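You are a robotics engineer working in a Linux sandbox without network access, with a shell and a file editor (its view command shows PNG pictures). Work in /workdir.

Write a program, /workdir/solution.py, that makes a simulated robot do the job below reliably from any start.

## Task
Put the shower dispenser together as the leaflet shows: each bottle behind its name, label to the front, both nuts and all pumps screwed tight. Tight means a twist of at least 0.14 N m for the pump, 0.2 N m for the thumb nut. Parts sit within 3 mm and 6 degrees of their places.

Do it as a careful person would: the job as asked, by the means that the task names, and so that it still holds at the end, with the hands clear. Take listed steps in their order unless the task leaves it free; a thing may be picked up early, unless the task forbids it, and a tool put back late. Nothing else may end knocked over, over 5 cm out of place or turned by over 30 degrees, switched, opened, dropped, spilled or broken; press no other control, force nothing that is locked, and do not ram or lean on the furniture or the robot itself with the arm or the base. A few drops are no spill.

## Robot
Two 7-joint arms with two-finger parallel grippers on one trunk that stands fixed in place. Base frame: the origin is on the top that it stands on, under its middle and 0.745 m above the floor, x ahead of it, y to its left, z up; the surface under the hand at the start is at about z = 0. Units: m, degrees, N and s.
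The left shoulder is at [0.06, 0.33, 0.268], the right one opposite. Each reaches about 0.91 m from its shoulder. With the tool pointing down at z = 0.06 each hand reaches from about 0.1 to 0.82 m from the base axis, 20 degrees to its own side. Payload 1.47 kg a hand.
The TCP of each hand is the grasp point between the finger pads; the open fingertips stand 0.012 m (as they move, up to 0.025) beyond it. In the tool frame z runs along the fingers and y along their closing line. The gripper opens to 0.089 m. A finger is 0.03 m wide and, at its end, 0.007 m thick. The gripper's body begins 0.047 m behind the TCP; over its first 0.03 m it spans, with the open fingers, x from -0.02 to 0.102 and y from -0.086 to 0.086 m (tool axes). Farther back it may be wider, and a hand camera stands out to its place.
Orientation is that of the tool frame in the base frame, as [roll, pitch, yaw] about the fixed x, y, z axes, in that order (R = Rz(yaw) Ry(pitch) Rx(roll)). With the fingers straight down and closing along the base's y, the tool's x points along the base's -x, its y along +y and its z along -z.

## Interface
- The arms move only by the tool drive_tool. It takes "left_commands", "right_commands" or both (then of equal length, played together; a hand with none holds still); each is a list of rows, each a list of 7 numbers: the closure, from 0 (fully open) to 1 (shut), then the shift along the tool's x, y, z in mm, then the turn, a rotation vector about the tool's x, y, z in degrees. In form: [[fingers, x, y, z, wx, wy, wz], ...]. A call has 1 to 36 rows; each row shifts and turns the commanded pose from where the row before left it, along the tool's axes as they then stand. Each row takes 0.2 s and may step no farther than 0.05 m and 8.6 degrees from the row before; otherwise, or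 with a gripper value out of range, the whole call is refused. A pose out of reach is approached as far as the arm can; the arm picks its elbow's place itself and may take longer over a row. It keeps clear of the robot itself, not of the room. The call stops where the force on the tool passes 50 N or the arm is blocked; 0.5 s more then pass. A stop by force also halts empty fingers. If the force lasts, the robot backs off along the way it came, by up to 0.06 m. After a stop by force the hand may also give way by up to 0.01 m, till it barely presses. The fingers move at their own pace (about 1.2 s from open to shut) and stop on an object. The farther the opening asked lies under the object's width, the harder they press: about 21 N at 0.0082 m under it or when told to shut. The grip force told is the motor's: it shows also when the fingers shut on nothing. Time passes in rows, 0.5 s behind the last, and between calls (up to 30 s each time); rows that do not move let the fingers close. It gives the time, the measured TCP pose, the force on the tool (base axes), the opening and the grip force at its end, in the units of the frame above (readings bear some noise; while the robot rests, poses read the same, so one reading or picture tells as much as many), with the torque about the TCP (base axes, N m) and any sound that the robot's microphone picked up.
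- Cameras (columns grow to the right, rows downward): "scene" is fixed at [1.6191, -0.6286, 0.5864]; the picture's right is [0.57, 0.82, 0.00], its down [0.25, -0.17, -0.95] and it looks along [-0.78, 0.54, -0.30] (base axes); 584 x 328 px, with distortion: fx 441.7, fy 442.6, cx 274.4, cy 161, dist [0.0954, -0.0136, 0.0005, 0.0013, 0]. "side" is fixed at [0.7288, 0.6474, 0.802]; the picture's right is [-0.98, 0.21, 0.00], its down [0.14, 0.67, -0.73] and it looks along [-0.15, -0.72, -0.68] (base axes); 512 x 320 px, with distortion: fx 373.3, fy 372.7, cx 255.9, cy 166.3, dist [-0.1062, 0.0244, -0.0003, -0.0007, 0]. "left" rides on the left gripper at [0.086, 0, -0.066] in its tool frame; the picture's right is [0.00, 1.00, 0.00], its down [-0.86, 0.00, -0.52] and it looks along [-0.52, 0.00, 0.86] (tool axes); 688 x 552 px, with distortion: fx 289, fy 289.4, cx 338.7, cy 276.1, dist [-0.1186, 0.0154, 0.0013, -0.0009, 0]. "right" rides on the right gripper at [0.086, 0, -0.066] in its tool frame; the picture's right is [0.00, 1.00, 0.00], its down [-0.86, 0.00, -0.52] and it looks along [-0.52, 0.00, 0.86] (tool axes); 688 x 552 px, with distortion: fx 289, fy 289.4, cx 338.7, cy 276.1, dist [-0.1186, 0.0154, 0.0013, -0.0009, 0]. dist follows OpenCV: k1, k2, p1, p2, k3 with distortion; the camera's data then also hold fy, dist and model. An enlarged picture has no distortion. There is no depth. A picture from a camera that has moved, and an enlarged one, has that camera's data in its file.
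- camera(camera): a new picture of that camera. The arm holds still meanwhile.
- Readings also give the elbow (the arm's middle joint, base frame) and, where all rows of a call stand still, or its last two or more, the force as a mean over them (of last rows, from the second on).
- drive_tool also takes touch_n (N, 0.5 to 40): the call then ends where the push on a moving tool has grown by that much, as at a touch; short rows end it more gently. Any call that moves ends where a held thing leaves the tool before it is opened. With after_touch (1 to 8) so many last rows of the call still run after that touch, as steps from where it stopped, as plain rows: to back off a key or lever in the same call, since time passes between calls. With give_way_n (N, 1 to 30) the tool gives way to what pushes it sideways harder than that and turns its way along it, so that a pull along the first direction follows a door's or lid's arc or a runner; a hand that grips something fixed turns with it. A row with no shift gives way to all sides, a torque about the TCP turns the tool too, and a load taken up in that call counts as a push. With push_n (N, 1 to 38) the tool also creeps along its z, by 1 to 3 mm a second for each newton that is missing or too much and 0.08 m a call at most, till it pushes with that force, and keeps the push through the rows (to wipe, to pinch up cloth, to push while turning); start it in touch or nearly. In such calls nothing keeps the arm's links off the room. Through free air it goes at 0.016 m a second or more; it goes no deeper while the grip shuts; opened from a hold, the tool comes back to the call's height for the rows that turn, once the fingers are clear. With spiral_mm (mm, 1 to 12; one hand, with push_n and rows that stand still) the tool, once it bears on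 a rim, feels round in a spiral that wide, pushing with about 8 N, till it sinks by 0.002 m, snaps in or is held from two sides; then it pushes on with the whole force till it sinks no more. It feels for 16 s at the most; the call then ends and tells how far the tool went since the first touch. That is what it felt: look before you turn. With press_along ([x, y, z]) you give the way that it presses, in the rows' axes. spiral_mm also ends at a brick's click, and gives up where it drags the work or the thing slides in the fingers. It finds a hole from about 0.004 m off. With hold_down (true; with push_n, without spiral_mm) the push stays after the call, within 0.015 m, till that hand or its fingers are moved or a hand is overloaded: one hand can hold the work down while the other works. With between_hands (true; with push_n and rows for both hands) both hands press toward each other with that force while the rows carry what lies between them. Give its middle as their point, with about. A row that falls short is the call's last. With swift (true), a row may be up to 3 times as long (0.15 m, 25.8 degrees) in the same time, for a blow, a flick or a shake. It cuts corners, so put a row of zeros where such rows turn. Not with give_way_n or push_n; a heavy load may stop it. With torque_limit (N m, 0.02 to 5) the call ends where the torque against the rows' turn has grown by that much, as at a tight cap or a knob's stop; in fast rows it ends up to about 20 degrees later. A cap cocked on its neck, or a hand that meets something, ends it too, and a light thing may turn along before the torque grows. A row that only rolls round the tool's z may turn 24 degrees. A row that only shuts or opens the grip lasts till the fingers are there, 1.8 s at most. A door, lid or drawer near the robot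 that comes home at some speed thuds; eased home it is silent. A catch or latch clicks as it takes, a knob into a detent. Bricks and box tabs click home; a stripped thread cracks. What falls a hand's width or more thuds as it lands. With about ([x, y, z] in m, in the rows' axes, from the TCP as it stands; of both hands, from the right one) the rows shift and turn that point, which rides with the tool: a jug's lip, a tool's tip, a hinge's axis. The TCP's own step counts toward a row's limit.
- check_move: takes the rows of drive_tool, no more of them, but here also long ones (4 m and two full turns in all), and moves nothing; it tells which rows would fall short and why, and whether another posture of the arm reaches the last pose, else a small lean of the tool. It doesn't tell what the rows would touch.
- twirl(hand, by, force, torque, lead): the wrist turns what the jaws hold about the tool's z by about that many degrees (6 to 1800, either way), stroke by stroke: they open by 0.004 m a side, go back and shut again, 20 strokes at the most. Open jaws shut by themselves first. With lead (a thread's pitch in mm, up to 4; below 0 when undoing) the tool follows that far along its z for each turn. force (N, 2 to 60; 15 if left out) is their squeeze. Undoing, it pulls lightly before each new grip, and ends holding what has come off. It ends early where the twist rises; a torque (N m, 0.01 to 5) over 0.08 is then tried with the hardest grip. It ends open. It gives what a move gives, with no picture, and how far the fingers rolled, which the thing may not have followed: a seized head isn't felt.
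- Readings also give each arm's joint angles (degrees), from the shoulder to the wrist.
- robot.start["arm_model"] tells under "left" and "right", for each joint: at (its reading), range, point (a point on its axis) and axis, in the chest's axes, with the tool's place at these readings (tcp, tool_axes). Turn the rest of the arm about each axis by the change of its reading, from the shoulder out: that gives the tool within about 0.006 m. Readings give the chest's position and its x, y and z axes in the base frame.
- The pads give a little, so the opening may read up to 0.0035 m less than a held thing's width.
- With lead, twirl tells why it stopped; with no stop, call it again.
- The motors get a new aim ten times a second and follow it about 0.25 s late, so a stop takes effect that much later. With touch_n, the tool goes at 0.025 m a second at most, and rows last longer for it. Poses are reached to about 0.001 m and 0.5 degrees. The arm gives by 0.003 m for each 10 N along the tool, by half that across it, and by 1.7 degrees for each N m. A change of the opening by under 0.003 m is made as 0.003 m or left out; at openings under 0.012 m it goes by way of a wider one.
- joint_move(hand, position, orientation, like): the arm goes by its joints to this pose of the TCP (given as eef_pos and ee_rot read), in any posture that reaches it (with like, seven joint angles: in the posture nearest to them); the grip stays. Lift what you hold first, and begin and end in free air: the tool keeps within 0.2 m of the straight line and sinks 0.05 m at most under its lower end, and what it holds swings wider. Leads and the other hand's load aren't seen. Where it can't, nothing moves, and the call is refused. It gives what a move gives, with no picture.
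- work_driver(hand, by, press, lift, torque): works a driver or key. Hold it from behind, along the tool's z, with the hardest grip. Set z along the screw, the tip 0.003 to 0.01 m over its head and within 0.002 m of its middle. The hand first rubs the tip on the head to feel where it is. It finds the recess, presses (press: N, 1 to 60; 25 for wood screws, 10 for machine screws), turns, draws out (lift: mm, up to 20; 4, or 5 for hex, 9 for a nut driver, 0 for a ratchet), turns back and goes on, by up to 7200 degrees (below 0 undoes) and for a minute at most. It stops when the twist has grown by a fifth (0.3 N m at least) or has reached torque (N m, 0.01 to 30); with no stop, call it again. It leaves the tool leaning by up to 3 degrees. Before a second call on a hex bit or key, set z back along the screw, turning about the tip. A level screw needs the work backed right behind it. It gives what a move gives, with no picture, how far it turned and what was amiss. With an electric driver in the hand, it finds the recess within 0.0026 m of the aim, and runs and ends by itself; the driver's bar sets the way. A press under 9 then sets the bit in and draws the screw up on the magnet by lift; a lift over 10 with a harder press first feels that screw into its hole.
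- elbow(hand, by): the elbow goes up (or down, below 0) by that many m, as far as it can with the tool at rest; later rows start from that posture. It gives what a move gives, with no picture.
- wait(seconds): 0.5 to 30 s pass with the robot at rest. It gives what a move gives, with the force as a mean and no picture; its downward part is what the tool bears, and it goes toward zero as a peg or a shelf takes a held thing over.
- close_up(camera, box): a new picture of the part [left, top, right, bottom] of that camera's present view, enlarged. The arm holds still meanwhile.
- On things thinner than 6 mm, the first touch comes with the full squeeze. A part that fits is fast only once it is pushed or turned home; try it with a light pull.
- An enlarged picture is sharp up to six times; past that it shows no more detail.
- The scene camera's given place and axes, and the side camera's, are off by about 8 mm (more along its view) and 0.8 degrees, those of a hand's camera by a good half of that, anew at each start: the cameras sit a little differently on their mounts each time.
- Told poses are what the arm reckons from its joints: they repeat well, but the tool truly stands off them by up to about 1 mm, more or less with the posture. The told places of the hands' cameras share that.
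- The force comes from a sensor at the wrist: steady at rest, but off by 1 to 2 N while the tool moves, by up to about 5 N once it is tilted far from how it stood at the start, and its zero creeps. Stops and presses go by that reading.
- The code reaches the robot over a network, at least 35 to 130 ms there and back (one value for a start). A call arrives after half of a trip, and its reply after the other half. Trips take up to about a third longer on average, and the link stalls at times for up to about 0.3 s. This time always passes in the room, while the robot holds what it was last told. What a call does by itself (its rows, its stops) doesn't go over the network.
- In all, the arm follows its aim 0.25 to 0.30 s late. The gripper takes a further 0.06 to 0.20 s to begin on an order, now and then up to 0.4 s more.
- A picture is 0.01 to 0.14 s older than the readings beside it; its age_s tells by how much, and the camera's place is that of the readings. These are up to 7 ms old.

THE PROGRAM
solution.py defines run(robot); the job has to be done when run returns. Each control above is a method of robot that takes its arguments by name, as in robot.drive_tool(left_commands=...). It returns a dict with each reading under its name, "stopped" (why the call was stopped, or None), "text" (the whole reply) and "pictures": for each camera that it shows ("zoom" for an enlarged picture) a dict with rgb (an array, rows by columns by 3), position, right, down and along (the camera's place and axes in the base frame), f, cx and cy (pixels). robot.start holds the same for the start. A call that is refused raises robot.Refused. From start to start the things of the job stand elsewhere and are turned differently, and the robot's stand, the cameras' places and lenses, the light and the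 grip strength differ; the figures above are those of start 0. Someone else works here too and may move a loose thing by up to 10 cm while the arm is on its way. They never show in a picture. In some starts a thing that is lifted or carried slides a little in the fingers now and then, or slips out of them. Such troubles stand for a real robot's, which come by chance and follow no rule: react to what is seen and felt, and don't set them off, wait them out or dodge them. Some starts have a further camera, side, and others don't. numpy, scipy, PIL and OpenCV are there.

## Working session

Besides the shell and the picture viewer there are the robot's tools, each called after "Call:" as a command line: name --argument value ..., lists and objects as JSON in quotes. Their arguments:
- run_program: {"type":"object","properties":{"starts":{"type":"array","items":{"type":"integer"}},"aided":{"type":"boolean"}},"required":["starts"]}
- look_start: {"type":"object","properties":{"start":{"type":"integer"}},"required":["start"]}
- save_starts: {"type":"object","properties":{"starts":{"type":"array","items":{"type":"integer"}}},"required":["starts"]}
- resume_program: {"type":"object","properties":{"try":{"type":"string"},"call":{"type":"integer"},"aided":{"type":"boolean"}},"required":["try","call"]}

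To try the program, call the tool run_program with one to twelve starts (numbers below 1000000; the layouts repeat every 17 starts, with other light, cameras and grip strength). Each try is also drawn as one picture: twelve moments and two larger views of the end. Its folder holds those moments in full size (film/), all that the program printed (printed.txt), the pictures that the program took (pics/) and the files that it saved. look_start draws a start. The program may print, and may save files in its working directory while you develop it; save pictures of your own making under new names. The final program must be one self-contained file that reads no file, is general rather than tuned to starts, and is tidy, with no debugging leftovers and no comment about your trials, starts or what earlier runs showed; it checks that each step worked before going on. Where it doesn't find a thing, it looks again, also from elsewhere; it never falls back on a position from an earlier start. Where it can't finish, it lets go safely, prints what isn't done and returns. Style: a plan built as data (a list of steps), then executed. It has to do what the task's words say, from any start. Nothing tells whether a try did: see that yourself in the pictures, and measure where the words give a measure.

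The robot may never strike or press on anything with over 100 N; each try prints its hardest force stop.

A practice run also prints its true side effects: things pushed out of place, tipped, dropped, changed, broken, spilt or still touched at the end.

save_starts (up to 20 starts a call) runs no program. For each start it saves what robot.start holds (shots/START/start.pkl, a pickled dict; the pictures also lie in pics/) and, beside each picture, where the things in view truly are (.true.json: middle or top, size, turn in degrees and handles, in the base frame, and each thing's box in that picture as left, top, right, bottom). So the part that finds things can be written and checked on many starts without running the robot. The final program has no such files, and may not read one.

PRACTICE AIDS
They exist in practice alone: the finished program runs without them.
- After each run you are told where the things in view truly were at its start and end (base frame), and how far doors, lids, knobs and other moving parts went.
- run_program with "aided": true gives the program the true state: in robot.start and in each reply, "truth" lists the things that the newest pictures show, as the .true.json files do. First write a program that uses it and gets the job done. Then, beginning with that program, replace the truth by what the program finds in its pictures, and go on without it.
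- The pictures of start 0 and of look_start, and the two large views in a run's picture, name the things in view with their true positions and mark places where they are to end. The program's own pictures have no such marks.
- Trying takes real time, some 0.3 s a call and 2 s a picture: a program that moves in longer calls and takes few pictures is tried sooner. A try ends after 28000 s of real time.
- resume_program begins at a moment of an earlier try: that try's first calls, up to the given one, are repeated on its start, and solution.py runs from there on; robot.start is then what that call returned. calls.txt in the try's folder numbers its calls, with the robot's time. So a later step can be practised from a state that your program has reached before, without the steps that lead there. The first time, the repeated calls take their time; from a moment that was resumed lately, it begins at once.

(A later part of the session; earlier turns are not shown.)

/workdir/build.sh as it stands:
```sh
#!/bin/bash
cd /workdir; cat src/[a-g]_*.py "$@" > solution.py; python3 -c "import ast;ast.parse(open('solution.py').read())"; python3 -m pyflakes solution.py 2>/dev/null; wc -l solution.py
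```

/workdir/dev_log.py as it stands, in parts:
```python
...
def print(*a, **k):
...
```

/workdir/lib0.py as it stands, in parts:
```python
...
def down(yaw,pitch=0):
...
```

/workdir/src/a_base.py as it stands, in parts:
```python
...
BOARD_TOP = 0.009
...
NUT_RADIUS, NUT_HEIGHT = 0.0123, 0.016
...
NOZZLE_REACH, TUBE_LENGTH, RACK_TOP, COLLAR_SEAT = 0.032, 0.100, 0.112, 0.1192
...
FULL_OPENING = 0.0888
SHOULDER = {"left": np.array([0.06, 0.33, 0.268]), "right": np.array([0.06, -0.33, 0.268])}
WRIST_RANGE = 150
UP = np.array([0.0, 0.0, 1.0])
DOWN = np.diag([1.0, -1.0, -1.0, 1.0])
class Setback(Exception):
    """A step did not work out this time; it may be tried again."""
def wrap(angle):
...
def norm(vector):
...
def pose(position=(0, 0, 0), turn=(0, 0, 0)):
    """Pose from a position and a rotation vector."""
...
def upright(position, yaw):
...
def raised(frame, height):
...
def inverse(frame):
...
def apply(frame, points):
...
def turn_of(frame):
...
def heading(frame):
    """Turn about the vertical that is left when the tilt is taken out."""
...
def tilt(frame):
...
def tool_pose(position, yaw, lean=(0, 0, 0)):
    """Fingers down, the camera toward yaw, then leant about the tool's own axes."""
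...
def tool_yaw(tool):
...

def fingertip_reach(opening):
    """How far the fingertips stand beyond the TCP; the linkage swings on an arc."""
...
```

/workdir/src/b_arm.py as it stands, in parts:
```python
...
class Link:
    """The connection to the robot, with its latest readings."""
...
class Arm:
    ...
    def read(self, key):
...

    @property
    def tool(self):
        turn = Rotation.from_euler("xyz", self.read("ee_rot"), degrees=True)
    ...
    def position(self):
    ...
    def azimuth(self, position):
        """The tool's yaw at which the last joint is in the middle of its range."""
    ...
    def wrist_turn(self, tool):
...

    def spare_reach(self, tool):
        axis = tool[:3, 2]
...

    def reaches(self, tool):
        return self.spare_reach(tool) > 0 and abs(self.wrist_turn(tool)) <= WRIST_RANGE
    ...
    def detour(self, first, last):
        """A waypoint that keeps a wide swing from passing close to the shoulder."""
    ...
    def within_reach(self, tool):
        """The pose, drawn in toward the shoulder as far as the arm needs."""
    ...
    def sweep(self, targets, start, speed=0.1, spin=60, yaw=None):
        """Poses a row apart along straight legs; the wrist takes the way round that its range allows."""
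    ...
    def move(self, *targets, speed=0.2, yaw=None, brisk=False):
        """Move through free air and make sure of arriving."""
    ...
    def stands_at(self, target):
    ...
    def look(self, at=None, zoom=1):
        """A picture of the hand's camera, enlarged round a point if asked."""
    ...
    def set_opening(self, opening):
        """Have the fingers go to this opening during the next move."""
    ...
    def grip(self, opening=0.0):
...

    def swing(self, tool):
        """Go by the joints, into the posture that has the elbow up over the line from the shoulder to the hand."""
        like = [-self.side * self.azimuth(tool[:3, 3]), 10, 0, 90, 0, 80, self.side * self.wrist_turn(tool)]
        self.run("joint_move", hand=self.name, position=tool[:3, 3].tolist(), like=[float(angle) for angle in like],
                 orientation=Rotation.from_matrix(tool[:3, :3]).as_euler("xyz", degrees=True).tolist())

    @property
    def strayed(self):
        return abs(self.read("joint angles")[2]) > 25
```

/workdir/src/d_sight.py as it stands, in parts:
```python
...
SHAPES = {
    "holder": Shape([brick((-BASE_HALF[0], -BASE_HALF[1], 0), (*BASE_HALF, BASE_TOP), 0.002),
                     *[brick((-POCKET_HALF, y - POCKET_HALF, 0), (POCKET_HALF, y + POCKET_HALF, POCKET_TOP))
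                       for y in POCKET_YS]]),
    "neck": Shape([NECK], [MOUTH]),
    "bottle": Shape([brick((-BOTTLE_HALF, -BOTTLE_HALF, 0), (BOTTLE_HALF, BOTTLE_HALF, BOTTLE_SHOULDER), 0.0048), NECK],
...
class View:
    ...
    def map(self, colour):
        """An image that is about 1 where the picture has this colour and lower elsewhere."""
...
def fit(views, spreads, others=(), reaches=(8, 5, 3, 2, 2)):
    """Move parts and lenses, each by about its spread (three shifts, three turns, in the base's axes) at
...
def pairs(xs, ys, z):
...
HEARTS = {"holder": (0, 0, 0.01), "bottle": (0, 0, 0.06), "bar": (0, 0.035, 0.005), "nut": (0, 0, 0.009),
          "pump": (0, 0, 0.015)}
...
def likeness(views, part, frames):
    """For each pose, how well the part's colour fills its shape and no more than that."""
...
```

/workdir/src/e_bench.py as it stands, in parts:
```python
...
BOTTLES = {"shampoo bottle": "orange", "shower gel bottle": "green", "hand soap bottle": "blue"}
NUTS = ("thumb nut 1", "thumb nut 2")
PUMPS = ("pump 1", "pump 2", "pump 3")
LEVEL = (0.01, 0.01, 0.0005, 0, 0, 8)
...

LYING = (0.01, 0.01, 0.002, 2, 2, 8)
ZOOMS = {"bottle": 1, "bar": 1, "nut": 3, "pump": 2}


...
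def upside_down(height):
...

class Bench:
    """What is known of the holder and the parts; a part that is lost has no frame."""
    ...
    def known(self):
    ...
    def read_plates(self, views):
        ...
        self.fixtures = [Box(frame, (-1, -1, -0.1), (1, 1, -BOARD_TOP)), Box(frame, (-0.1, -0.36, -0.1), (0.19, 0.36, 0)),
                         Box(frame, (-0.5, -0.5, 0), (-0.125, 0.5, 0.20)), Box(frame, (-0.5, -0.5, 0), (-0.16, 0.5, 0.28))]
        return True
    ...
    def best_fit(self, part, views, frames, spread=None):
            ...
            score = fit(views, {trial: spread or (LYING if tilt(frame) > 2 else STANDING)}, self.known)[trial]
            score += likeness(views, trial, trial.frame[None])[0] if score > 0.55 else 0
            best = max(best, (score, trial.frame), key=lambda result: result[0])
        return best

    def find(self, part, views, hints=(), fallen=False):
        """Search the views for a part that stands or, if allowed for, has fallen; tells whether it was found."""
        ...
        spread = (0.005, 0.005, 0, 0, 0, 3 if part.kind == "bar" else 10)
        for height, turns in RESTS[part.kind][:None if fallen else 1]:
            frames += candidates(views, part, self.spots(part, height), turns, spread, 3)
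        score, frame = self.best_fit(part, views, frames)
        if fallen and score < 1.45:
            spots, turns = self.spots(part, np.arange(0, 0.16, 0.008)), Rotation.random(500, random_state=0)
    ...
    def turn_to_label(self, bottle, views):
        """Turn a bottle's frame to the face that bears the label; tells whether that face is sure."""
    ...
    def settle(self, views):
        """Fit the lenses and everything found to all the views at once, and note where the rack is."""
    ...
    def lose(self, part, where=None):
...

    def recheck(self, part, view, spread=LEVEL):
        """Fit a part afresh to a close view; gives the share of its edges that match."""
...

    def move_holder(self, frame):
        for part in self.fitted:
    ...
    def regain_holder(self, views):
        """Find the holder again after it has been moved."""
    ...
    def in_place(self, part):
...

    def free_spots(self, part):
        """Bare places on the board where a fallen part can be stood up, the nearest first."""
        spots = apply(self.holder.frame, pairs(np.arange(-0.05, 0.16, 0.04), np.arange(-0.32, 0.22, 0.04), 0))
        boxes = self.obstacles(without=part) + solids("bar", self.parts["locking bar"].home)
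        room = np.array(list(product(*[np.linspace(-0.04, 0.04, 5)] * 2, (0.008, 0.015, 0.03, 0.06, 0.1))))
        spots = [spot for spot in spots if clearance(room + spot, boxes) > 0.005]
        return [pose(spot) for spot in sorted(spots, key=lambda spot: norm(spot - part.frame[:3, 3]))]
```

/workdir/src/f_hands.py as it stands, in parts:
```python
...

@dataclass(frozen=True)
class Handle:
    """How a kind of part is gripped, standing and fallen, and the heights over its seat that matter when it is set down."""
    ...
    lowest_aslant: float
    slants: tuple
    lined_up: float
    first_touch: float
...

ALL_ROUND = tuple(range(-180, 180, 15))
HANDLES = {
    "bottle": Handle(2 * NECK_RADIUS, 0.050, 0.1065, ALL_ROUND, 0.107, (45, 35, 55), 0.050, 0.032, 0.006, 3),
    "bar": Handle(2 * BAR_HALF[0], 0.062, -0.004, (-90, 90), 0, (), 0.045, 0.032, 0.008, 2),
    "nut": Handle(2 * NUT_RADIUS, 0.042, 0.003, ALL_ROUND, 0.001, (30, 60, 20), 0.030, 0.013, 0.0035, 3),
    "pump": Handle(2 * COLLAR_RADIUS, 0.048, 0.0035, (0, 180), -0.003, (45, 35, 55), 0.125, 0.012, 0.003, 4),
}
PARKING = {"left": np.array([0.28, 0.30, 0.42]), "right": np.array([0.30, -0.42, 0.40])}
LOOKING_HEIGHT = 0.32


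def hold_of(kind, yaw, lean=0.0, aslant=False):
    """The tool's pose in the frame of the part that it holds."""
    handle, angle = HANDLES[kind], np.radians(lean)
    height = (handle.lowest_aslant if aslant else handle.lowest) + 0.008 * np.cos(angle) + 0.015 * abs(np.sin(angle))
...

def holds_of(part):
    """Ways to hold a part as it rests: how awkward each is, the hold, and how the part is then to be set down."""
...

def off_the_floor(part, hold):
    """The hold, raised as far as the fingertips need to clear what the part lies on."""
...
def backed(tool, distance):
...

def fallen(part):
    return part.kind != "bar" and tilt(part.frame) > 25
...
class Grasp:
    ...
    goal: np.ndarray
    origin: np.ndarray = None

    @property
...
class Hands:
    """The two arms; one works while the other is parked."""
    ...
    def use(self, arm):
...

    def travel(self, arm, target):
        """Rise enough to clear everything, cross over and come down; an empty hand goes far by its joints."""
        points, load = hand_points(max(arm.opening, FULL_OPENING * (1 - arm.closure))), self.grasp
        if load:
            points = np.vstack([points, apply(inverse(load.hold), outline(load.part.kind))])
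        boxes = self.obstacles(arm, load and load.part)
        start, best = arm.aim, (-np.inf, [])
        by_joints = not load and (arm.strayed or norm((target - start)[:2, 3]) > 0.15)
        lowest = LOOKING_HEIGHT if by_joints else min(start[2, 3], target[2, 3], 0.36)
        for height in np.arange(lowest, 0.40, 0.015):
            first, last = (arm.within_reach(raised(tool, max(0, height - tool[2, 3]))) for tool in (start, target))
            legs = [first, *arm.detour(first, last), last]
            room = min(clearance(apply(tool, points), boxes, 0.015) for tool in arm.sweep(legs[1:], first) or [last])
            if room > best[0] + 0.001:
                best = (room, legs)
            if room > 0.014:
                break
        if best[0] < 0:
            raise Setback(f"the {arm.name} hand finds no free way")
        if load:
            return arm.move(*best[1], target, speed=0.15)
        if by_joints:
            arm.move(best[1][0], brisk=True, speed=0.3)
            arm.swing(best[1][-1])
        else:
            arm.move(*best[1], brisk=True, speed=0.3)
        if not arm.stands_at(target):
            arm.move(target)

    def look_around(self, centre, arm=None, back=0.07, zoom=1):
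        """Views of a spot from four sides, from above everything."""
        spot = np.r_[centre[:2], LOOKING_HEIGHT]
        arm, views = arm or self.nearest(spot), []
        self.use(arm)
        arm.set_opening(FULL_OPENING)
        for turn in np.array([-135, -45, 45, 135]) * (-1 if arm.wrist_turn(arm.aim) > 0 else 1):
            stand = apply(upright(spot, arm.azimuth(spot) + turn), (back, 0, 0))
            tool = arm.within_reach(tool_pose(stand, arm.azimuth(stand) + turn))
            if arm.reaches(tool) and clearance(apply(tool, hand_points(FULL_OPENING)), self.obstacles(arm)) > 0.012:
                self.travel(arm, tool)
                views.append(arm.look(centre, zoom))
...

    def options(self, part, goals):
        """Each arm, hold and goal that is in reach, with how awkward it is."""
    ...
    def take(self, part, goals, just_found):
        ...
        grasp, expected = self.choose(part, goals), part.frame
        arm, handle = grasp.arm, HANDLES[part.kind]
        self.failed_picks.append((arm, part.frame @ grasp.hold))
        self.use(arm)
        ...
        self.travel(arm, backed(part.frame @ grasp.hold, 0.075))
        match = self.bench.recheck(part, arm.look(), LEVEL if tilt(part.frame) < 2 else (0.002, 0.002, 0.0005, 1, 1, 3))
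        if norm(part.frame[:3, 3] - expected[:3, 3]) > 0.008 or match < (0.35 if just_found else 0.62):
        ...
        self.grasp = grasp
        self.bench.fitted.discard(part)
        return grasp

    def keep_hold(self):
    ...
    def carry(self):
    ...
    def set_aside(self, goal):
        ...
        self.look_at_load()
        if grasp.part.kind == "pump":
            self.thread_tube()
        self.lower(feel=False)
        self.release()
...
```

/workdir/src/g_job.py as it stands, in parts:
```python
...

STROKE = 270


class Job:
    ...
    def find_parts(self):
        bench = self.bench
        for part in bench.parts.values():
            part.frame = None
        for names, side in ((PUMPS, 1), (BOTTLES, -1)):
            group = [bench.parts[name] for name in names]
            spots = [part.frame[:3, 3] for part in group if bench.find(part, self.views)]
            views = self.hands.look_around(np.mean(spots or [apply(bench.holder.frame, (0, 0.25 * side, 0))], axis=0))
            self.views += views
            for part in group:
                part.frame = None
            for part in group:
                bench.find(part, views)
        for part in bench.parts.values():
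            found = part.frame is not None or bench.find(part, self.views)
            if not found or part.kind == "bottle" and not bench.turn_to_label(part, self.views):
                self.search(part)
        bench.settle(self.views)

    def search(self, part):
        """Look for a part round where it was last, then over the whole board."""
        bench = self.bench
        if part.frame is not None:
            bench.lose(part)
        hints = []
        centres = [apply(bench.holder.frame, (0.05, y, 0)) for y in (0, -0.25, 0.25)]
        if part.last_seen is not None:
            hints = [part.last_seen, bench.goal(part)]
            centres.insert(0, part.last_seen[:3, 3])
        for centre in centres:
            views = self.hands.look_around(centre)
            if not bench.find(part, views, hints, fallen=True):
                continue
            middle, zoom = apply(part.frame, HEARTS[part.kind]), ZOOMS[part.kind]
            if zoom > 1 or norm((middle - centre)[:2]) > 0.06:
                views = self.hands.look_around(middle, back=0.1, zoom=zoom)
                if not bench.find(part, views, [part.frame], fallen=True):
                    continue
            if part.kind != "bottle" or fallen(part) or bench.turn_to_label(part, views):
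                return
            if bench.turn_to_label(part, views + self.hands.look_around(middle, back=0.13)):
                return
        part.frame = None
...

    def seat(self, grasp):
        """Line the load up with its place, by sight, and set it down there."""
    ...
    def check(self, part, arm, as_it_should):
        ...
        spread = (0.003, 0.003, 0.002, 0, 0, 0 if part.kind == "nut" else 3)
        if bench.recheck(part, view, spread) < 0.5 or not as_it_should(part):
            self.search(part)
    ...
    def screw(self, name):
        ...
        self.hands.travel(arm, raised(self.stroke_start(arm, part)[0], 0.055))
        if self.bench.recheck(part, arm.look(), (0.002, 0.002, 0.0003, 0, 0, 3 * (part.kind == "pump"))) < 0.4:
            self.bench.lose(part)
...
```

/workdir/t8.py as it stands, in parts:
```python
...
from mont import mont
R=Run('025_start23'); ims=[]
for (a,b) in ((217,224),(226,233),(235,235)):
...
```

```bash
cd /workdir && rm -rf src_v3 && cp -r src src_v3 && cat > ed1.py <<'E'
import re
def sub(f, a, b):
    s = open(f).read(); assert s.count(a) == 1, (f, s.count(a), a[:60]); open(f, 'w').write(s.replace(a, b))
def cut(f, a, z, b):
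    s = open(f).read(); assert s.count(a) == 1, (f, s.count(a), a[:60]); i = s.index(a); j = s.index(z, i) if z else len(s); open(f, 'w').write(s[:i] + b + s[j:])
E
cat > e2.py <<'E'
from ed1 import *
A,B,C,D,E,F,G=[f'src/{n}.py' for n in 'a_base b_arm c_space d_sight e_bench f_hands g_job'.split()]
sub(A,'WRIST_RANGE = 150\n','UPPER_ARM, FOREARM, WRIST_OFFSET, HAND_LENGTH = 0.298, 0.351, 0.076, 0.247\nCAMERA = np.array([0.086, 0.0, -0.066])\nWRIST_RANGE = 150\n')
sub(A,'def fingertip_reach','''def leant(tool):
    return tilt(tool @ DOWN)


def fingertip_reach''')
cut(B,'    def spare_reach','    def reaches','''    def wrist(self, tool):
        """The way from the shoulder to the middle of the wrist."""
        axis = tool[:3, 2]
        flange = tool[:3, 3] - HAND_LENGTH * axis - SHOULDER[self.name]
        outward = flange * (1, 1, 0) - (flange[:2] @ axis[:2]) * axis
        return flange - WRIST_OFFSET * outward / norm(outward)

    def spare_reach(self, tool):
        wrist = self.wrist(tool)
        return min(UPPER_ARM + FOREARM - 0.009 - norm(wrist), norm(wrist[:2]) - 0.10 + min(wrist[2], 0))

    def forearm_points(self, tool):
        """The outline of the elbow and the forearm, with the elbow as high as it goes."""
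        wrist = self.wrist(tool)
        way = wrist / norm(wrist)
        above = (UP - way[2] * way) / np.sqrt(1 - way[2] ** 2)
        out = (UPPER_ARM ** 2 - FOREARM ** 2 + norm(wrist) ** 2) / (2 * norm(wrist))
        elbow = out * way + np.sqrt(max(0, UPPER_ARM ** 2 - out ** 2)) * above
        girth = np.linspace(0.085, 0.055, 8)[:, None, None] * np.vstack([np.eye(3), -np.eye(3)])
        return (SHOULDER[self.name] + np.linspace(elbow, wrist, 8)[:, None] + girth).reshape(-1, 3)

''')
cut(B,'    def swing','    @property\n    def strayed','''    def swing(self, tool):
        """Go by the joints, into the posture that has the elbow up over the line from the shoulder to the wrist."""
        bearing = self.azimuth(SHOULDER[self.name] + self.wrist(tool))
        like = [-self.side * bearing, 10, 0, 90, 0, 80, self.side * self.wrist_turn(tool)]
        self.run("joint_move", hand=self.name, position=tool[:3, 3].tolist(), like=[float(angle) for angle in like],
                 orientation=Rotation.from_matrix(tool[:3, :3]).as_euler("xyz", degrees=True).tolist())
        if leant(tool) > 25:
            with suppress(Setback):
                self.run("elbow", hand=self.name, by=0.2)

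''')
sub(E,'Box(frame, (-0.5, -0.5, 0), (-0.16, 0.5, 0.28))]','Box(frame, (-0.5, -0.5, 0), (-0.19, 0.5, 0.28))]')
sub(E,'''            score += likeness(views, trial, trial.frame[None])[0] if score > 0.55 else 0
            best = max(best, (score, trial.frame), key=lambda result: result[0])
''','''            if score > 0.55 and not any(other.kind == part.kind and norm(heart(other) - heart(trial)) < 0.015
                                        for other in self.known):
                best = max(best, (score + likeness(views, trial, trial.frame[None])[0], trial.frame),
                           key=lambda result: result[0])
''')
sub(E,'class Bench:','''def heart(part):
    return apply(part.frame, HEARTS[part.kind])


def fallen(part):
    return part.kind != "bar" and tilt(part.frame) > 25


def resting(kind, frame):
    """A pose of the same attitude that has the part's heart over the origin and its lowest point at its height."""
    lowest = apply(frame, np.vstack(SHAPES[kind].pieces))[:, 2].min()
    return pose(-np.r_[apply(frame, HEARTS[kind])[:2], lowest]) @ frame


class Bench:''')
sub(E,'def find(self, part, views, hints=(), fallen=False):','def find(self, part, views, hints=(), any_rest=False):')
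sub(E,'[:None if fallen else 1]','[:None if any_rest else 1]')
sub(E,'if fallen and score < 1.45','if any_rest and score < 1.45')
cut(E,'    def recheck','    def move_holder','''    def recheck(self, part, views, spread=None):
        """Fit a part afresh from where it should be; gives the share of its edges that match."""
        trial, others = replace(part), [other for other in self.known if other is not part]
        match = fit(views, {trial: spread or (LEVEL if tilt(part.frame) < 2 else SETTLED)}, others)[trial]
        part.frame = trial.frame if match > 0.35 else part.frame
        return match

    def disturbed(self, part, views):
        """The loose parts round this one that the views do not show where they were."""
        return [other for other in self.known[1:] if other is not part and other not in self.fitted
                and norm((heart(other) - heart(part))[:2]) < 0.16 and self.recheck(other, views) < 0.4]

''')
sub(E,'LYING = (0.01, 0.01, 0.002, 2, 2, 8)\n','LYING = (0.01, 0.01, 0.002, 2, 2, 8)\nSETTLED = (0.002, 0.002, 0.0005, 1, 1, 3)\n')
cut(E,'    def free_spots',None,'''    def free_spots(self, part):
        """Bare places on the board, the nearest to the part first."""
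        spots = apply(self.holder.frame, pairs(np.arange(-0.05, 0.16, 0.04), np.arange(-0.32, 0.22, 0.04), 0))
        boxes = self.obstacles(without=part) + solids("bar", self.parts["locking bar"].home)
        room = np.array(list(product(*[np.linspace(-0.04, 0.04, 5)] * 2, (0.008, 0.015, 0.03, 0.06, 0.1))))
        spots = [spot for spot in spots if clearance(room + spot, boxes) > 0.005]
        return [pose(spot) for spot in sorted(spots, key=lambda spot: norm(spot - heart(part)))]

    def standing_places(self, part):
        """Where a fallen part can be stood up: a pump only in a neck or in the rack."""
        return [self.goal(part), part.home] if part.kind == "pump" else self.free_spots(part)[:4]

    def lying_places(self, part):
        """Poses on the board that have room for a fallen part as it lies."""
        boxes = self.obstacles(without=part) + solids("bar", self.parts["locking bar"].home)
        turns = (0,) if part.kind == "nut" and tilt(part.frame) > 135 else range(0, 360, 30)
        for spot, turn in product(self.free_spots(part), turns):
            frame = spot @ pose(turn=(0, 0, turn)) @ resting(part.kind, part.frame)
            points = apply(frame, outline(part.kind))
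            points[:, 2] = np.maximum(points[:, 2], BOARD_TOP + 0.015)
            if clearance(points, boxes) > 0.012:
                yield frame
''')
# hands
sub(F,'    slants: tuple\n','')
sub(F,'0.107, (45, 35, 55), ','0.107, '); sub(F,'(-90, 90), 0, (), ','(-90, 90), 0, '); sub(F,'0.001, (30, 60, 20), ','0.001, '); sub(F,'-0.003, (45, 35, 55), ','-0.003, ')
cut(F,'def holds_of','def off_the_floor','''def holds_of(part, righting):
    """Ways to hold a part as it rests: how awkward each is, the hold, and how the part then lies on its goal."""
    if not fallen(part):
        for yaw, lean in product(HANDLES[part.kind].yaws, (0, 10, -10, 20, -20, 30, -30)):
            yield abs(lean) / 7 + (yaw / 50) ** 2 * (part.kind == "bottle"), hold_of(part.kind, yaw, lean), np.eye(4)
    elif part.kind == "nut" and tilt(part.frame) > 135:
        # One hold cannot turn a nut right over, so it is first laid on its side.
        for yaw, lean in product(ALL_ROUND, (60,) if righting else (0, 15, -15, 30, -30)):
            hold = upside_down(NUT_HEIGHT) @ hold_of("nut", yaw, lean, aslant=True)
            on_its_side = resting("nut", tool_pose((0, 0, 0), 0, (0, lean - 90, 0)) @ inverse(hold))
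            yield 0, hold, on_its_side if righting else np.eye(4)
    else:
        uppermost = np.degrees(np.arctan2(part.frame[2, 1], part.frame[2, 0]))
        for roll, slant, side in product((0, 20, -20), (30, 45, 60, 75, 90), (0, 1)):
            hold = hold_of(part.kind, uppermost + roll + 180 * side, slant * (2 * side - 1), aslant=True)
            yield abs(roll) / 12 + (part.kind == "nut" and slant == 45), hold, np.eye(4)


''')
cut(F,'def fallen(part):','@dataclass\nclass Grasp','')
sub(F,'    origin: np.ndarray = None\n','    cost: float = 0.0\n    origin: np.ndarray = None\n')
cut(F,'    def travel','    def look_around','''    def travel(self, arm, target):
        """Rise enough to clear everything, cross over and come down. Far or sharply turning moves
        go by the joints, which keeps the elbow up; with a load, only the turning ones do."""
        points, load = hand_points(max(arm.opening, FULL_OPENING * (1 - arm.closure))), self.grasp
        if load:
            points = np.vstack([points, apply(inverse(load.hold), outline(load.part.kind))])
        boxes = self.obstacles(arm, load and load.part)
        start, best = arm.aim, (-np.inf, [])
        by_joints = max(leant(start), leant(target)) > 35 and norm(turn_of(inverse(start) @ target)) > 20
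        by_joints |= not load and (arm.strayed or norm((target - start)[:2, 3]) > 0.15)
        lowest = min(start[2, 3], target[2, 3], 0.36)
        if by_joints:
            lowest = 0.36 if load and load.part.kind != "nut" else LOOKING_HEIGHT
        for height in np.arange(lowest, 0.40, 0.015):
            first, last = (arm.within_reach(raised(tool, max(0, height - tool[2, 3]))) for tool in (start, target))
            legs = [first, *arm.detour(first, last), last]
            room = min(clearance(apply(tool, points), boxes, 0.015) for tool in arm.sweep(legs[1:], first) or [last])
            if room > best[0] + 0.001:
                best = (room, legs)
            if room > 0.014:
                break
        room, legs = best
        if room < 0:
            raise Setback(f"the {arm.name} hand finds no free way")
        pace = {"speed": 0.15} if load else {"speed": 0.3, "brisk": True}
        if not by_joints:
            arm.move(*legs, *[target] * bool(load), **pace)
        else:
            try:
                arm.move(legs[0], **pace)
            except Setback:
                if load or arm.position[2] < 0.28:
                    raise
            if load:
                arm.swing(arm.within_reach(tool_pose(legs[-1][:3, 3], tool_yaw(legs[-1]))))
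            arm.swing(legs[-1])
        if not arm.stands_at(target):
            arm.move(target, speed=0.15 if load else 0.2)

''')
cut(F,'    def options','        arm, handle = grasp.arm, HANDLES[part.kind]\n        self.failed','''    def look_at_front(self, bottle):
        """A view of a standing bottle's front face, from close above it."""
        eye = apply(bottle.frame, (0.11, 0, 0.27))
        for lean, turn, arm in product((0, 20, 35), (0, 35, -35), sorted(self.arms, key=lambda arm: -arm.side * eye[1])):
            tool = tool_pose(eye, heading(bottle.frame) + turn, (0, lean, 0)) @ pose(-CAMERA)
            points = apply(tool, hand_points(FULL_OPENING))
            if arm.reaches(tool) and clearance(points, self.obstacles(arm, parked=True)) > 0.012:
                self.use(arm)
                arm.set_opening(FULL_OPENING)
                self.travel(arm, tool)
                return arm.look()
        raise Setback(f"no hand can look at that face of the {bottle.name}")

    def options(self, part, goals):
        """Each grasp that has both the part and one of the goals in reach."""
        lying, righting = fallen(part), fallen(part) and tilt(goals[0]) < 25
        turns = range(0, 360, 30) if righting else (0, 180) if part.kind == "bar" else (0,)
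        for (awkward, hold, setting), arm in product(holds_of(part, righting), self.arms):
            hold = off_the_floor(part, hold)
            pick = part.frame @ hold
            if leant(pick) > 66 or not (arm.reaches(pick) and arm.reaches(raised(pick, 0.15))):
                continue
            awkward += 4 * max(0, -arm.side * pick[1, 3]) + 3 * sum(
                other is arm and np.abs(failed - pick).max() < 0.3 for other, failed in self.failed_picks)
            for (rank, goal), turn in product(enumerate(goals), turns):
                if part.kind == "nut" and not lying:
                    goal = upright(goal[:3, 3], arm.azimuth(goal[:3, 3]) - tool_yaw(hold))
                grasp = Grasp(part, arm, hold, goal @ pose(turn=(0, 0, turn)) @ setting, awkward + 0.1 * rank)
                place = grasp.place
                if leant(place) < 66 and arm.reaches(place) and arm.reaches(raised(place, 0.13)):
                    spare = min(map(arm.spare_reach, (pick, raised(pick, 0.15), place, raised(place, 0.13))))
                    grasp.cost += 60 * max(0, (0.06 if righting else 0.02) - spare)
                    grasp.cost += abs(wrap(tool_yaw(place) - tool_yaw(pick))) / 180 + sum(
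                        (arm.wrist_turn(tool) / 170) ** 2 + lying * (leant(tool) / 50) ** 2 for tool in (pick, place))
                    yield grasp

    def best_grasp(self, part, goals, limit=np.inf):
        """The least awkward grasp that leaves hand and arm room where the part is and where it goes, or None."""
        opening = HANDLES[part.kind].opening
        points = hand_points(opening)
        points = points[points[:, 2] < fingertip_reach(opening) - 0.012]
        boxes = {arm: self.obstacles(arm, part, parked=True) for arm in self.arms}
        best, rooms = None, {}

        def room_along(arm, tool, shifts):
            key = (arm, tool.tobytes())
            if key not in rooms:
                rooms[key] = clearance(arm.forearm_points(tool), boxes[arm], 0.012) if fallen(part) else 0.012
                for back, up in shifts:
                    if rooms[key] > 0.002:
                        rooms[key] = clearance(apply(raised(backed(tool, back), up), points), boxes[arm], rooms[key])
            return rooms[key]

        for grasp in sorted(self.options(part, goals) if goals else [], key=lambda grasp: grasp.cost):
            if grasp.cost >= limit:
                break
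            room = room_along(grasp.arm, part.frame @ grasp.hold, PICK_PATH)
            if room > 0.002:
                room = min(room, room_along(grasp.arm, grasp.place, PLACE_PATH))
                grasp.cost += (0.012 - room) * 400
            if room > 0.002 and grasp.cost < limit:
                best, limit = grasp, grasp.cost
        return best

    def take(self, part, grasp, just_found):
        """Pick the part up from where it is seen to be just before."""
        expected = part.frame
        if grasp is None:
            self.bench.lose(part)
            raise Setback(f"no hand can get at the {part.name}")
''')
sub(F,'match = self.bench.recheck(part, arm.look(), LEVEL if tilt(part.frame) < 2 else (0.002, 0.002, 0.0005, 1, 1, 3))','match = self.bench.recheck(part, [arm.look()])')
sub(F,'        self.bench.fitted.discard(part)\n        return grasp\n','        self.bench.fitted.discard(part)\n')
sub(F,'LOOKING_HEIGHT = 0.32\n','''LOOKING_HEIGHT = 0.32

# Where the hand passes, as steps back along the fingers and up from its grip.
PICK_PATH = ((0, 0), (0.02, 0), (0.05, 0), (0.075, 0), (0.075, 0.05), (0, 0.03), (0, 0.06), (0, 0.1))
PLACE_PATH = ((0, 0), (0, 0.03), (0.06, 0))
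''')
sub(F,'''        if grasp.part.kind == "pump":
            self.thread_tube()
        self.lower(feel=False)''','''        if grasp.part.kind == "pump" and tilt(goal) < 25:
            self.thread_tube()
        self.lower(feel=False)''')
# job
cut(G,'        for part in bench.parts.values():\n            found =','    def seat','''        for part in bench.parts.values():
            if part.frame is None and not bench.find(part, self.views):
                self.search(part)
            elif part.kind == "bottle":
                self.find_label(part, self.views)
        bench.settle(self.views)

    def find_label(self, bottle, views):
        """Look at the faces of a standing bottle that are in doubt, until it is clear which one bears the label."""
        for _ in range(4):
            if self.bench.turn_to_label(bottle, views):
                return
            views = views + [self.hands.look_at_front(bottle)]
        raise Setback(f"the label of the {bottle.name} is not to be found")

    def search(self, part):
        """Look for a part round where it was last, then over the whole board; returns the wide views that show it."""
        bench = self.bench
        if part.frame is not None:
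            bench.lose(part)
        hints = []
        centres = [apply(bench.holder.frame, (0.05, y, 0)) for y in (0, -0.25, 0.25)]
        if part.last_seen is not None:
            hints = [part.last_seen, bench.goal(part)]
            centres.insert(0, part.last_seen[:3, 3])
        for centre in centres:
            views = self.hands.look_around(centre)
            if not bench.find(part, views, hints, any_rest=True):
                continue
            zoom = ZOOMS[part.kind]
            if zoom > 1 or norm((heart(part) - centre)[:2]) > 0.06:
                closer = self.hands.look_around(heart(part), back=0.1, zoom=zoom)
                if not bench.find(part, closer, [part.frame], any_rest=True):
                    continue
                views += closer if zoom == 1 else []
            if part.kind == "bottle" and not fallen(part):
                try:
                    self.find_label(part, views)
                except Setback:
                    bench.lose(part)
                    raise
            return views
        raise Setback(f"the {part.name} is not to be found")

    def righting_grasp(self, part):
        """A grasp that stands a fallen part up or, where that is awkward, one that takes it to where it is easier."""
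        bench, hands = self.bench, self.hands
        direct = hands.best_grasp(part, bench.standing_places(part))
        if direct and direct.cost < EASY:
            return direct
        limit, lies, places = min(direct.cost - 2 if direct else np.inf, EASY + 2), part.frame, []
        for frame in list(bench.lying_places(part)):
            part.frame = frame
            trial = hands.best_grasp(part, bench.standing_places(part)[:2], limit)
            places += [(trial.cost, frame)] if trial else []
            if sum(cost < EASY - 1 for cost, _ in places) == 8:
                break
        part.frame = lies
        return hands.best_grasp(part, [frame for _, frame in sorted(places, key=lambda place: place[0])[:12]]) or direct

    def stand_up(self, part):
        """Take a fallen part aslant and set it upright where it can be taken properly."""
        for _ in range(6):
            grasp = self.righting_grasp(part)
            self.hands.take(part, grasp, just_found=True)
            self.hands.set_aside(grasp.goal)
            self.search(part)
            if not fallen(part):
                return
        raise Setback(f"the {part.name} does not stand")

    def fit_part(self, name):
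        """Bring a part to its place: a bottle into its pocket, the bar, a nut or a pump onto its thread."""
        bench, hands, part = self.bench, self.hands, self.bench.parts[name]
        if bench.holder_in_doubt:
            bench.regain_holder(hands.look_around(bench.holder.frame[:3, 3]))
        just_found = part.frame is None
        if just_found:
            for other in bench.disturbed(part, self.search(part)):
                self.search(other)
        if fallen(part):
            self.stand_up(part)
        if not bench.in_place(part):
            grasp, part.screwed = hands.best_grasp(part, [bench.goal(part)]), 0.0
            hands.take(part, grasp, just_found)
            hands.carry()
            self.seat(grasp)
            hands.release()
            self.check(part, grasp.arm, bench.in_place)
        bench.fitted.add(part)

''')
sub(G,'STROKE = 270\n','STROKE = 270\nEASY = 5\n')
sub(G,'bench.recheck(part, view, spread)','bench.recheck(part, [view], spread)')
sub(G,'self.bench.recheck(part, arm.look(), (','self.bench.recheck(part, [arm.look()], (')
E
python3 e2.py && ./build.sh && cat > t11.py <<'E'
"""planner offline: staged fall states from logs"""
from vh import *
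import pickle
class Rob:
    start=pickle.load(open('/workdir/shots/0/start.pkl','rb')); Refused=Exception
def job_at(R,c):
    J=Job.__new__(Job); J.link=Link(Rob); B=J.bench=R.bench(c); J.hands=Hands(J.link,B)
    B0=R.bench(R.tagged('take')[0]); f=B.holder.frame
    for n,p in B.parts.items(): p.home=B0.parts[n].frame
    B.fixtures=[Box(f,(-1,-1,-.1),(1,1,-BOARD_TOP)),Box(f,(-.1,-.36,-.1),(.19,.36,0)),Box(f,(-.5,-.5,0),(-.125,.5,.2)),Box(f,(-.5,-.5,0),(-.19,.5,.28))]
    first,_,last=(B.parts[n].home[:3,3] for n in PUMPS); middle,line=(first+last)/2-UP*RACK_TOP,last-first
    B.fixtures+=solids("rack",upright(middle,np.degrees(np.arctan2(line[1],line[0]))+90))
    return J
def say(J,p,g):
    if g is None: return 'NONE'
    k=p.frame@g.hold; a=g.arm
    dirn=lambda t: round(wrap(np.degrees(np.arctan2(t[1,2],t[0,2]))-a.azimuth(t[:3,3])))
    return f"{a.name[0]} cost {g.cost:.1f} goal tilt {tilt(g.goal):.0f} at {(inverse(J.bench.holder.frame)@g.goal)[:2,3]*1000} lean {leant(k):.0f}@{dirn(k)}->{leant(g.place):.0f}@{dirn(g.place)} spare {a.spare_reach(k):.2f} {a.spare_reach(g.place):.2f}"
def chain(J,p,verbose=True):
    for i in range(5):
        if not fallen(p):
            g=J.hands.best_grasp(p,[J.bench.goal(p)])
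            if verbose: print('    final',say(J,p,g))
            return i if g else -1
        t0=time.process_time(); g=J.righting_grasp(p)
        if verbose: print('   ',say(J,p,g),round(time.process_time()-t0),'s')
        if g is None: return -1
        p.frame=g.goal
    return -1
if __name__=='__main__':
  for run,name,c in [('026_start0','hand soap bottle',97),('026_start0','thumb nut 1',151),('026_start0','pump 1',283),('026_start3','shower gel bottle',93),('026_start3','thumb nut 1',158),('026_start3','pump 3',377),('026_start6','pump 2',258),('026_start8','thumb nut 2',186),('026_start8','pump 1',220),('026_start10','shampoo bottle',70),('026_start10','shower gel bottle',136),('026_start10','hand soap bottle',157),('026_start10','thumb nut 1',239)]:
    R=Run(run); c=min(k for k in R.L if k>=c); J=job_at(R,c); p=J.bench.parts[name]
    print(run,name,(inverse(J.bench.holder.frame)@p.frame)[:3,3]*1000,round(tilt(p.frame))); chain(J,p)
E
time python3 t11.py
```

```text
1697 solution.py
026_start0 hand soap bottle [ 191.2 -249.9   24.8] 97
    NONE 1 s
026_start0 thumb nut 1 [137.1  10.6  17.1] 180
    r cost 2.3 goal tilt 90 at [ 110. -191.] lean 60@64->30@-102 spare 0.10 0.10 0 s
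    r cost 4.0 goal tilt 0 at [  70. -200.] lean 30@82->60@81 spare 0.15 0.16 0 s
    final r cost 0.7 goal tilt 0 at [   0. -122.] lean 0@-11->0@-21 spare 0.18 0.20
026_start0 pump 1 [-145.9  129.3    8.3] 89
    NONE 4 s
026_start3 shower gel bottle [   6.1 -167.2   24.9] 90
    r cost 0.8 goal tilt 90 at [  32.4 -220. ] lean 0@-15->0@-87 spare 0.12 0.23 5 s
    r cost 2.2 goal tilt 0 at [  30. -280.] lean 45@94->45@-94 spare 0.18 0.18 0 s
    final r cost 2.3 goal tilt 0 at [0. 0.] lean 0@-2->0@-87 spare 0.21 0.15
026_start3 thumb nut 1 [142.7 157.4  17.8] 180
    r cost 1.7 goal tilt 180 at [ 110. -280.] lean 30@5->30@41 spare 0.08 0.24 1 s
    r cost 3.4 goal tilt 90 at [ 114.5 -312.2] lean 60@87->30@-120 spare 0.11 0.07 0 s
    r cost 3.9 goal tilt 0 at [ 110. -320.] lean 30@64->60@94 spare 0.20 0.08 0 s
    final r cost 0.2 goal tilt 0 at [   0. -122.] lean 0@2->0@-21 spare 0.15 0.20
026_start3 pump 3 [117.9 163.6  23.7] 84
    NONE 2 s
026_start6 pump 2 [ 44.2 196.3  24.2] 109
    l cost 2.7 goal tilt 109 at [  57.2 -193.9] lean 27@149->27@-141 spare 0.05 0.07 1 s
    r cost 3.6 goal tilt 0 at [0.  0.6] lean 49@77->60@104 spare 0.12 0.10 0 s
    final r cost 1.1 goal tilt 0 at [0.  0.6] lean 0@-46->0@-46 spare 0.18 0.18
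026_start8 thumb nut 2 [  1.8 160.9  16.8] 180
    NONE 2 s
026_start8 pump 1 [ 131.1 -143.5   18.1] 89
    r cost 0.5 goal tilt 89 at [ 160.2 -211. ] lean 1@117->1@124 spare 0.11 0.10 1 s
    r cost 2.7 goal tilt 0 at [  0.8 -70.7] lean 29@-57->60@60 spare 0.16 0.26 0 s
    final r cost 0.2 goal tilt 0 at [  0.8 -70.7] lean 0@-27->0@-27 spare 0.18 0.18
026_start10 shampoo bottle [  35.6 -207.5   24.9] 90
    r cost 2.1 goal tilt 0 at [  30. -280.] lean 45@88->45@-124 spare 0.25 0.14 0 s
    final r cost 1.2 goal tilt 0 at [  0. -70.] lean 0@-3->0@-60 spare 0.26 0.23
026_start10 shower gel bottle [ -35.7 -171.3   24.6] 90
    r cost 5.8 goal tilt 90 at [ -22.3 -181.3] lean 20@160->20@-168 spare 0.24 0.21 3 s
    r cost 2.2 goal tilt 0 at [  30. -240.] lean 45@104->45@-69 spare 0.23 0.23 0 s
    final r cost 0.2 goal tilt 0 at [0. 0.] lean 0@-8->0@-67 spare 0.26 0.19
026_start10 hand soap bottle [ 113.6 -225.2   25.2] 90
    r cost 6.2 goal tilt 90 at [  40. -292.] lean 20@-171->20@139 spare 0.13 0.12 3 s
    r cost 2.1 goal tilt 0 at [ 110. -240.] lean 30@-133->60@52 spare 0.09 0.23 0 s
    final r cost 0.5 goal tilt 0 at [ 0. 70.] lean 0@-7->0@-73 spare 0.18 0.15
026_start10 thumb nut 1 [125.  -63.2  17. ] 174
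    r cost 0.0 goal tilt 174 at [  29.1 -280.3] lean 6@-6->6@15 spare 0.16 0.23 1 s
    r cost 3.5 goal tilt 90 at [  37.8 -315.5] lean 56@141->30@-149 spare 0.07 0.15 0 s
    r cost 0.7 goal tilt 90 at [  30. -311.] lean 0@23->0@81 spare 0.25 0.26 2 s
    r cost 3.0 goal tilt 0 at [  30. -320.] lean 60@95->30@-163 spare 0.20 0.14 0 s
    final r cost 0.1 goal tilt 0 at [   0. -122.] lean 0@3->0@-24 spare 0.26 0.25
real	0m28.562s
user	0m28.529s
sys	0m0.079s
```

```bash
cd /workdir && cat > t12.py <<'E'
from t11 import *
from collections import Counter
for run,name,c in [('026_start3','pump 3',377),('026_start8','thumb nut 2',186)]:
    R=Run(run); c=min(k for k in R.L if k>=c); J=job_at(R,c); p=J.bench.parts[name]; B=J.bench
    for q in B.known[1:]: print(q.name,(inverse(B.holder.frame)@q.frame)[:3,3]*1000,round(tilt(q.frame)), (inverse(B.holder.frame)@q.frame)[:3,2]*100)
    opening=HANDLES[p.kind].opening; pts=hand_points(opening); pts=pts[pts[:,2]<fingertip_reach(opening)-.012]
    out=[]
    for (awk,hold,s),arm in product(holds_of(p,False),J.hands.arms):
        pick=p.frame@off_the_floor(p,hold)
        if leant(pick)>66 or not(arm.reaches(pick) and arm.reaches(raised(pick,.15))): continue
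        boxes=J.hands.obstacles(arm,p,True)
        rs=[(clearance(apply(raised(backed(pick,b),u),pts),[bx]),i,b,u) for b,u in PICK_PATH for i,bx in enumerate(boxes)]+[(clearance(arm.forearm_points(pick),[bx]),i,'arm',0) for i,bx in enumerate(boxes)]
        m=min(rs,key=lambda r:r[0]); bx=boxes[m[1]]
        out.append((round(m[0]*1000,1),arm.name,round(leant(pick)),round(tool_yaw(pick)),m[1:],(apply(inverse(B.holder.frame),(bx.low+bx.high)/2)*1000).round().tolist()))
    for o in sorted(out,key=lambda o:-o[0])[:5]: print('  ',o)
E
python3 t12.py
```

```text
shampoo bottle [  1.2 -69.8  11.7] 0 [  0.  -0. 100.]
shower gel bottle [   8.1 -167.3   25.1] 90 [99.9 -3.8  0.1]
hand soap bottle [ 1.4 69.5 12.7] 0 [  0.   0. 100.]
locking bar [  0.4   0.5 116.4] 0 [ -0.   0. 100.]
thumb nut 2 [150.2 159.2  17.3] 179 [   1.1   -0.8 -100. ]
pump 1 [  1.4 -70.6 137.9] 0 [  0.  -0. 100.]
pump 2 [ 46.7 269.  113.2] 0 [  0.  -0. 100.]
pump 3 [117.9 163.6  23.7] 84 [92.1 37.8  9.7]
   (11.7, 'left', 21, 23, (19, 0, 0), [150.0, 159.0, 9.0])
   (11.6, 'left', 6, 22, (5, 0, 0), [47.0, 269.0, 57.0])
   (4.5, 'left', 21, -157, (18, 0, 0.03), [0.0, 0.0, 119.0])
   (3.5, 'left', 9, -158, (5, 0.02, 0), [47.0, 269.0, 57.0])
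   (3.5, 'left', 9, 22, (5, 0.02, 0), [47.0, 269.0, 57.0])
shampoo bottle [  0.8 -70.7  12.5] 0 [ -0.   0. 100.]
shower gel bottle [ 1.2 -0.7 12.7] 0 [ -0.  -0. 100.]
hand soap bottle [ 0.9 69.7 12.8] 0 [ -0.  -0. 100.]
locking bar [  0.2  -0.3 117.6] 0 [ -0.  -0. 100.]
thumb nut 1 [   0.3 -122.3  129.5] 0 [  0.   0. 100.]
thumb nut 2 [  1.8 160.9  16.8] 180 [   0.1   -0.6 -100. ]
pump 1 [-29.9 270.8 111.7] 0 [  0.  -0. 100.]
pump 2 [ 45.2 270.8 111.8] 0 [  0.  -0. 100.]
pump 3 [120.4 270.8 112.1] 0 [  0.  -0. 100.]
   (0.4, 'left', 15, -143, (18, 0, 0.03), [0.0, -0.0, 121.0])
   (-0.4, 'left', 15, -38, (18, 0, 0), [0.0, -0.0, 121.0])
   (-1.5, 'left', 30, 22, (5, 0.05, 0), [45.0, 271.0, 56.0])
   (-1.5, 'left', 30, -158, (5, 0.05, 0), [45.0, 271.0, 56.0])
   (-1.7, 'left', 15, 22, (18, 0, 0), [0.0, -0.0, 121.0])
```

```bash
cd /workdir && python3 - <<'E'
from ed1 import *
sub('src/f_hands.py','(60,) if righting else (0, 15, -15, 30, -30)','(60,) if righting else LEANS')
sub('src/f_hands.py','product(HANDLES[part.kind].yaws, (0, 10, -10, 20, -20, 30, -30))','product(HANDLES[part.kind].yaws, LEANS)')
sub('src/f_hands.py','ALL_ROUND = tuple(range(-180, 180, 15))\n','ALL_ROUND = tuple(range(-180, 180, 15))\nLEANS = (0, 10, -10, 20, -20, 30, -30)\n')
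E
cat > t13.py <<'E'
from t11 import *
import sys
from collections import Counter
seed=int(sys.argv[1]); N=int(sys.argv[2]); rng=np.random.default_rng(seed); res=Counter()
runs=['025_start21','025_start22','025_start23','025_start27','025_start28','025_start29','025_start31','026_start0','026_start3','026_start8']
RR={r:Run(r) for r in runs}
names=list(BOTTLES)+['locking bar']+list(NUTS)+list(PUMPS)
kinds=sys.argv[3:] or ['bottle','bar','nut','pump']
for i in range(N):
    R=RR[runs[i%len(runs)]]; J=job_at(R,R.tagged('take')[0]); B=J.bench
    name=rng.choice([n for n in names if B.parts[n].kind in kinds]); p=B.parts[name]
    for n in names[:names.index(name)]: B.parts[n].frame=B.goal(B.parts[n]); B.fitted.add(B.parts[n])
    boxes=B.obstacles(p); way=(B.goal(p)-p.frame)[:2,3]
    for _ in range(200):
        sd={'bottle':.05,'bar':.012,'nut':.035,'pump':.06}[p.kind]
        xy=p.home[:2,3]+way/norm(way)*rng.uniform(0,.1 if p.kind!='bar' else .05)+rng.normal(size=2)*sd
        if p.kind=='bar': f=upright(np.r_[xy,BOARD_TOP+(0 if abs(apply(inverse(p.home),np.r_[xy,0])[0])>.04 else .012)],heading(p.home)+rng.normal()*6)
        else:
            tip={'bottle':90,'pump':96,'nut':rng.choice([180,180,180,90,42,0])}[p.kind]; spin={'bottle':0,'nut':0,'pump':rng.choice([65,-65])}[p.kind]
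            f=pose(np.r_[xy,BOARD_TOP])@resting(p.kind,pose(turn=Rotation.from_euler('ZYZ',[rng.uniform(0,360),tip,spin],degrees=True).as_rotvec(degrees=True)))
        pts=apply(f,outline(p.kind)); pts[:,2]=np.maximum(pts[:,2],BOARD_TOP+.002)
        if clearance(pts,boxes)>.001: break
    p.frame=f; rel=inverse(B.holder.frame)@f; t0=time.process_time(); k=chain(J,p,False); res[p.kind,k>=0]+=1
    if k<0: print(R.name[-7:],name,rel[:2,3]*1000,'axis',rel[:3,2]*10,'->',round(tilt(p.frame)),'moved' if p.frame is not f else '',round(time.process_time()-t0),flush=True)
print(sorted(res.items()))
E
(timeout 560 python3 t13.py 1 70 > v/mc1.txt & timeout 560 python3 t13.py 2 70 > v/mc2.txt; wait); cat v/mc1.txt v/mc2.txt
```

```text
start23 pump 2 [ 54.3 195.6] axis [-0.6  9.9 -1. ] -> 96  1
start31 locking bar [93.1 -8.1] axis [ 0. -0. 10.] -> 0  0
start28 pump 1 [-64.1 178. ] axis [-9.9  0.7 -1. ] -> 96  3
start31 pump 3 [114.  140.8] axis [-2.8  9.6 -1. ] -> 96  12
_start0 locking bar [100.3 -25.8] axis [ 0. -0. 10.] -> 0  0
start22 pump 2 [ 44.3 163.9] axis [ 8.9  4.5 -1. ] -> 96  12
start23 pump 3 [141.6 192. ] axis [ 8.8  4.6 -1. ] -> 96  2
start31 pump 2 [-11.5 213.3] axis [ 9.3  3.4 -1. ] -> 96  11
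_start0 pump 2 [ 44.8 154.5] axis [-6.6  7.4 -1. ] -> 96  12
start21 pump 3 [ 56.7 182.1] axis [-7.1  7.  -1. ] -> 96  12
start22 thumb nut 1 [131.6 145. ] axis [9.5 3.2 0. ] -> 90  5
start27 shower gel bottle [  54.7 -260.7] axis [-7.5  6.7  0. ] -> 90  2
start28 pump 1 [-96.4 342.7] axis [-2.6 -9.6 -1. ] -> 96  4
start23 shower gel bottle [ -40.6 -148.4] axis [-5.4 -8.4 -0. ] -> 90  7
start31 pump 2 [154.9 212.7] axis [-9.6 -2.6 -1. ] -> 96  11
start21 shampoo bottle [  28.4 -304.9] axis [-9.1  4.1  0. ] -> 90  2
start22 pump 2 [132.6 208.7] axis [ 9.9 -0.1 -1. ] -> 96  11
start27 shower gel bottle [ -45.1 -270. ] axis [-2.8  9.6  0. ] -> 90  2
_start3 thumb nut 2 [ 50.1 165.1] axis [-2.8 -9.6 -0. ] -> 90  7
_start8 pump 1 [-48.1 187. ] axis [ 0.6  9.9 -1. ] -> 96  3
start22 pump 1 [ -4.3 159.9] axis [ 7.   7.1 -1. ] -> 96  4
start23 pump 1 [ 36.7 165.3] axis [-9.3  3.4 -1. ] -> 96  2
start27 pump 1 [-64.3 182.5] axis [ 2.1  9.7 -1. ] -> 96  3
start28 pump 2 [84.5 80.1] axis [-5.7  8.1 -1. ] -> 96  12
start31 pump 1 [-11.7 331.2] axis [-7.3 -6.8 -1. ] -> 96  3
_start0 pump 3 [ 93.4 152.2] axis [-2.3  9.7 -1. ] -> 96  12
_start3 shower gel bottle [ -36.3 -144.4] axis [-4.6 -8.9 -0. ] -> 90  2
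[(('bar', False), 2), (('bar', True), 6), (('bottle', False), 5), (('bottle', True), 20), (('nut', False), 2), (('nut', True), 9), (('pump', False), 18), (('pump', True), 8)]
start21 pump 2 [  1.2 169.8] axis [-5.6  8.2 -1. ] -> 96  12
start23 locking bar [ 94.5 -13.9] axis [-0. -0. 10.] -> 0  0
start28 thumb nut 2 [-64.  199.2] axis [ 6.2 -2.6  7.4] -> 42  8
start31 thumb nut 1 [ 92.2 200.1] axis [ -0.   0. -10.] -> 180  1
start28 pump 1 [155.9 395.6] axis [-9.8 -1.6 -1. ] -> 96  5
start31 shower gel bottle [ -73.2 -303.1] axis [-1.7  9.9  0. ] -> 90  3
_start0 thumb nut 1 [115.9 165.8] axis [-2.4  9.7  0. ] -> 90  5
_start3 hand soap bottle [ 152.9 -257.9] axis [ 9.4  3.5 -0. ] -> 90  1
start21 locking bar [ 85.  -18.8] axis [ 0.  0. 10.] -> 0  0
start28 shower gel bottle [ -55.9 -270.5] axis [-1.4  9.9  0. ] -> 90  2
_start0 pump 2 [-53.8 183.8] axis [-8.9 -4.5 -1. ] -> 96  11
_start8 pump 2 [-20.2 205.9] axis [ 6.3  7.7 -1. ] -> 96  10
start22 shower gel bottle [  46.1 -188.7] axis [-9.9  1.3  0. ] -> 90  4
start27 pump 2 [ 21.  199.5] axis [-9.9  0.9 -1. ] -> 96  7
start31 pump 2 [-56.7 358.3] axis [-8.3 -5.4 -1. ] -> 96  11
_start0 thumb nut 2 [ -5.  216.9] axis [ 4.6  8.9 -0. ] -> 90  7
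_start3 pump 3 [187.2 311.5] axis [ 6.1 -7.8 -1. ] -> 96  11
start21 pump 3 [151.7 199.2] axis [ 9.9 -0.4 -1. ] -> 96  11
start23 pump 3 [ 95.8 187.7] axis [-6.1  7.8 -1. ] -> 96  2
start29 shower gel bottle [-86. -41.] axis [-0.5 10.   0. ] -> 90  4
_start0 thumb nut 2 [  4.6 179.6] axis [ 0. -0. 10.] -> 0  0
start22 pump 3 [ -2.8 191.5] axis [-6.8  7.3 -1. ] -> 96  10
start27 pump 2 [-82.2 224.4] axis [-6.2  7.8 -1. ] -> 96  9
start28 pump 3 [ 67.6 213.1] axis [-9.9  0.8 -1. ] -> 96  10
_start3 shower gel bottle [ -34.6 -211.4] axis [ 8.9 -4.5 -0. ] -> 90  3
start21 thumb nut 2 [ 37.2 167.8] axis [-5.2 -4.2  7.4] -> 42  7
start31 pump 1 [110.8 157.2] axis [ 0.9  9.9 -1. ] -> 96  2
[(('bar', False), 2), (('bar', True), 7), (('bottle', False), 6), (('bottle', True), 16), (('nut', False), 6), (('nut', True), 12), (('pump', False), 13), (('pump', True), 8)]
```

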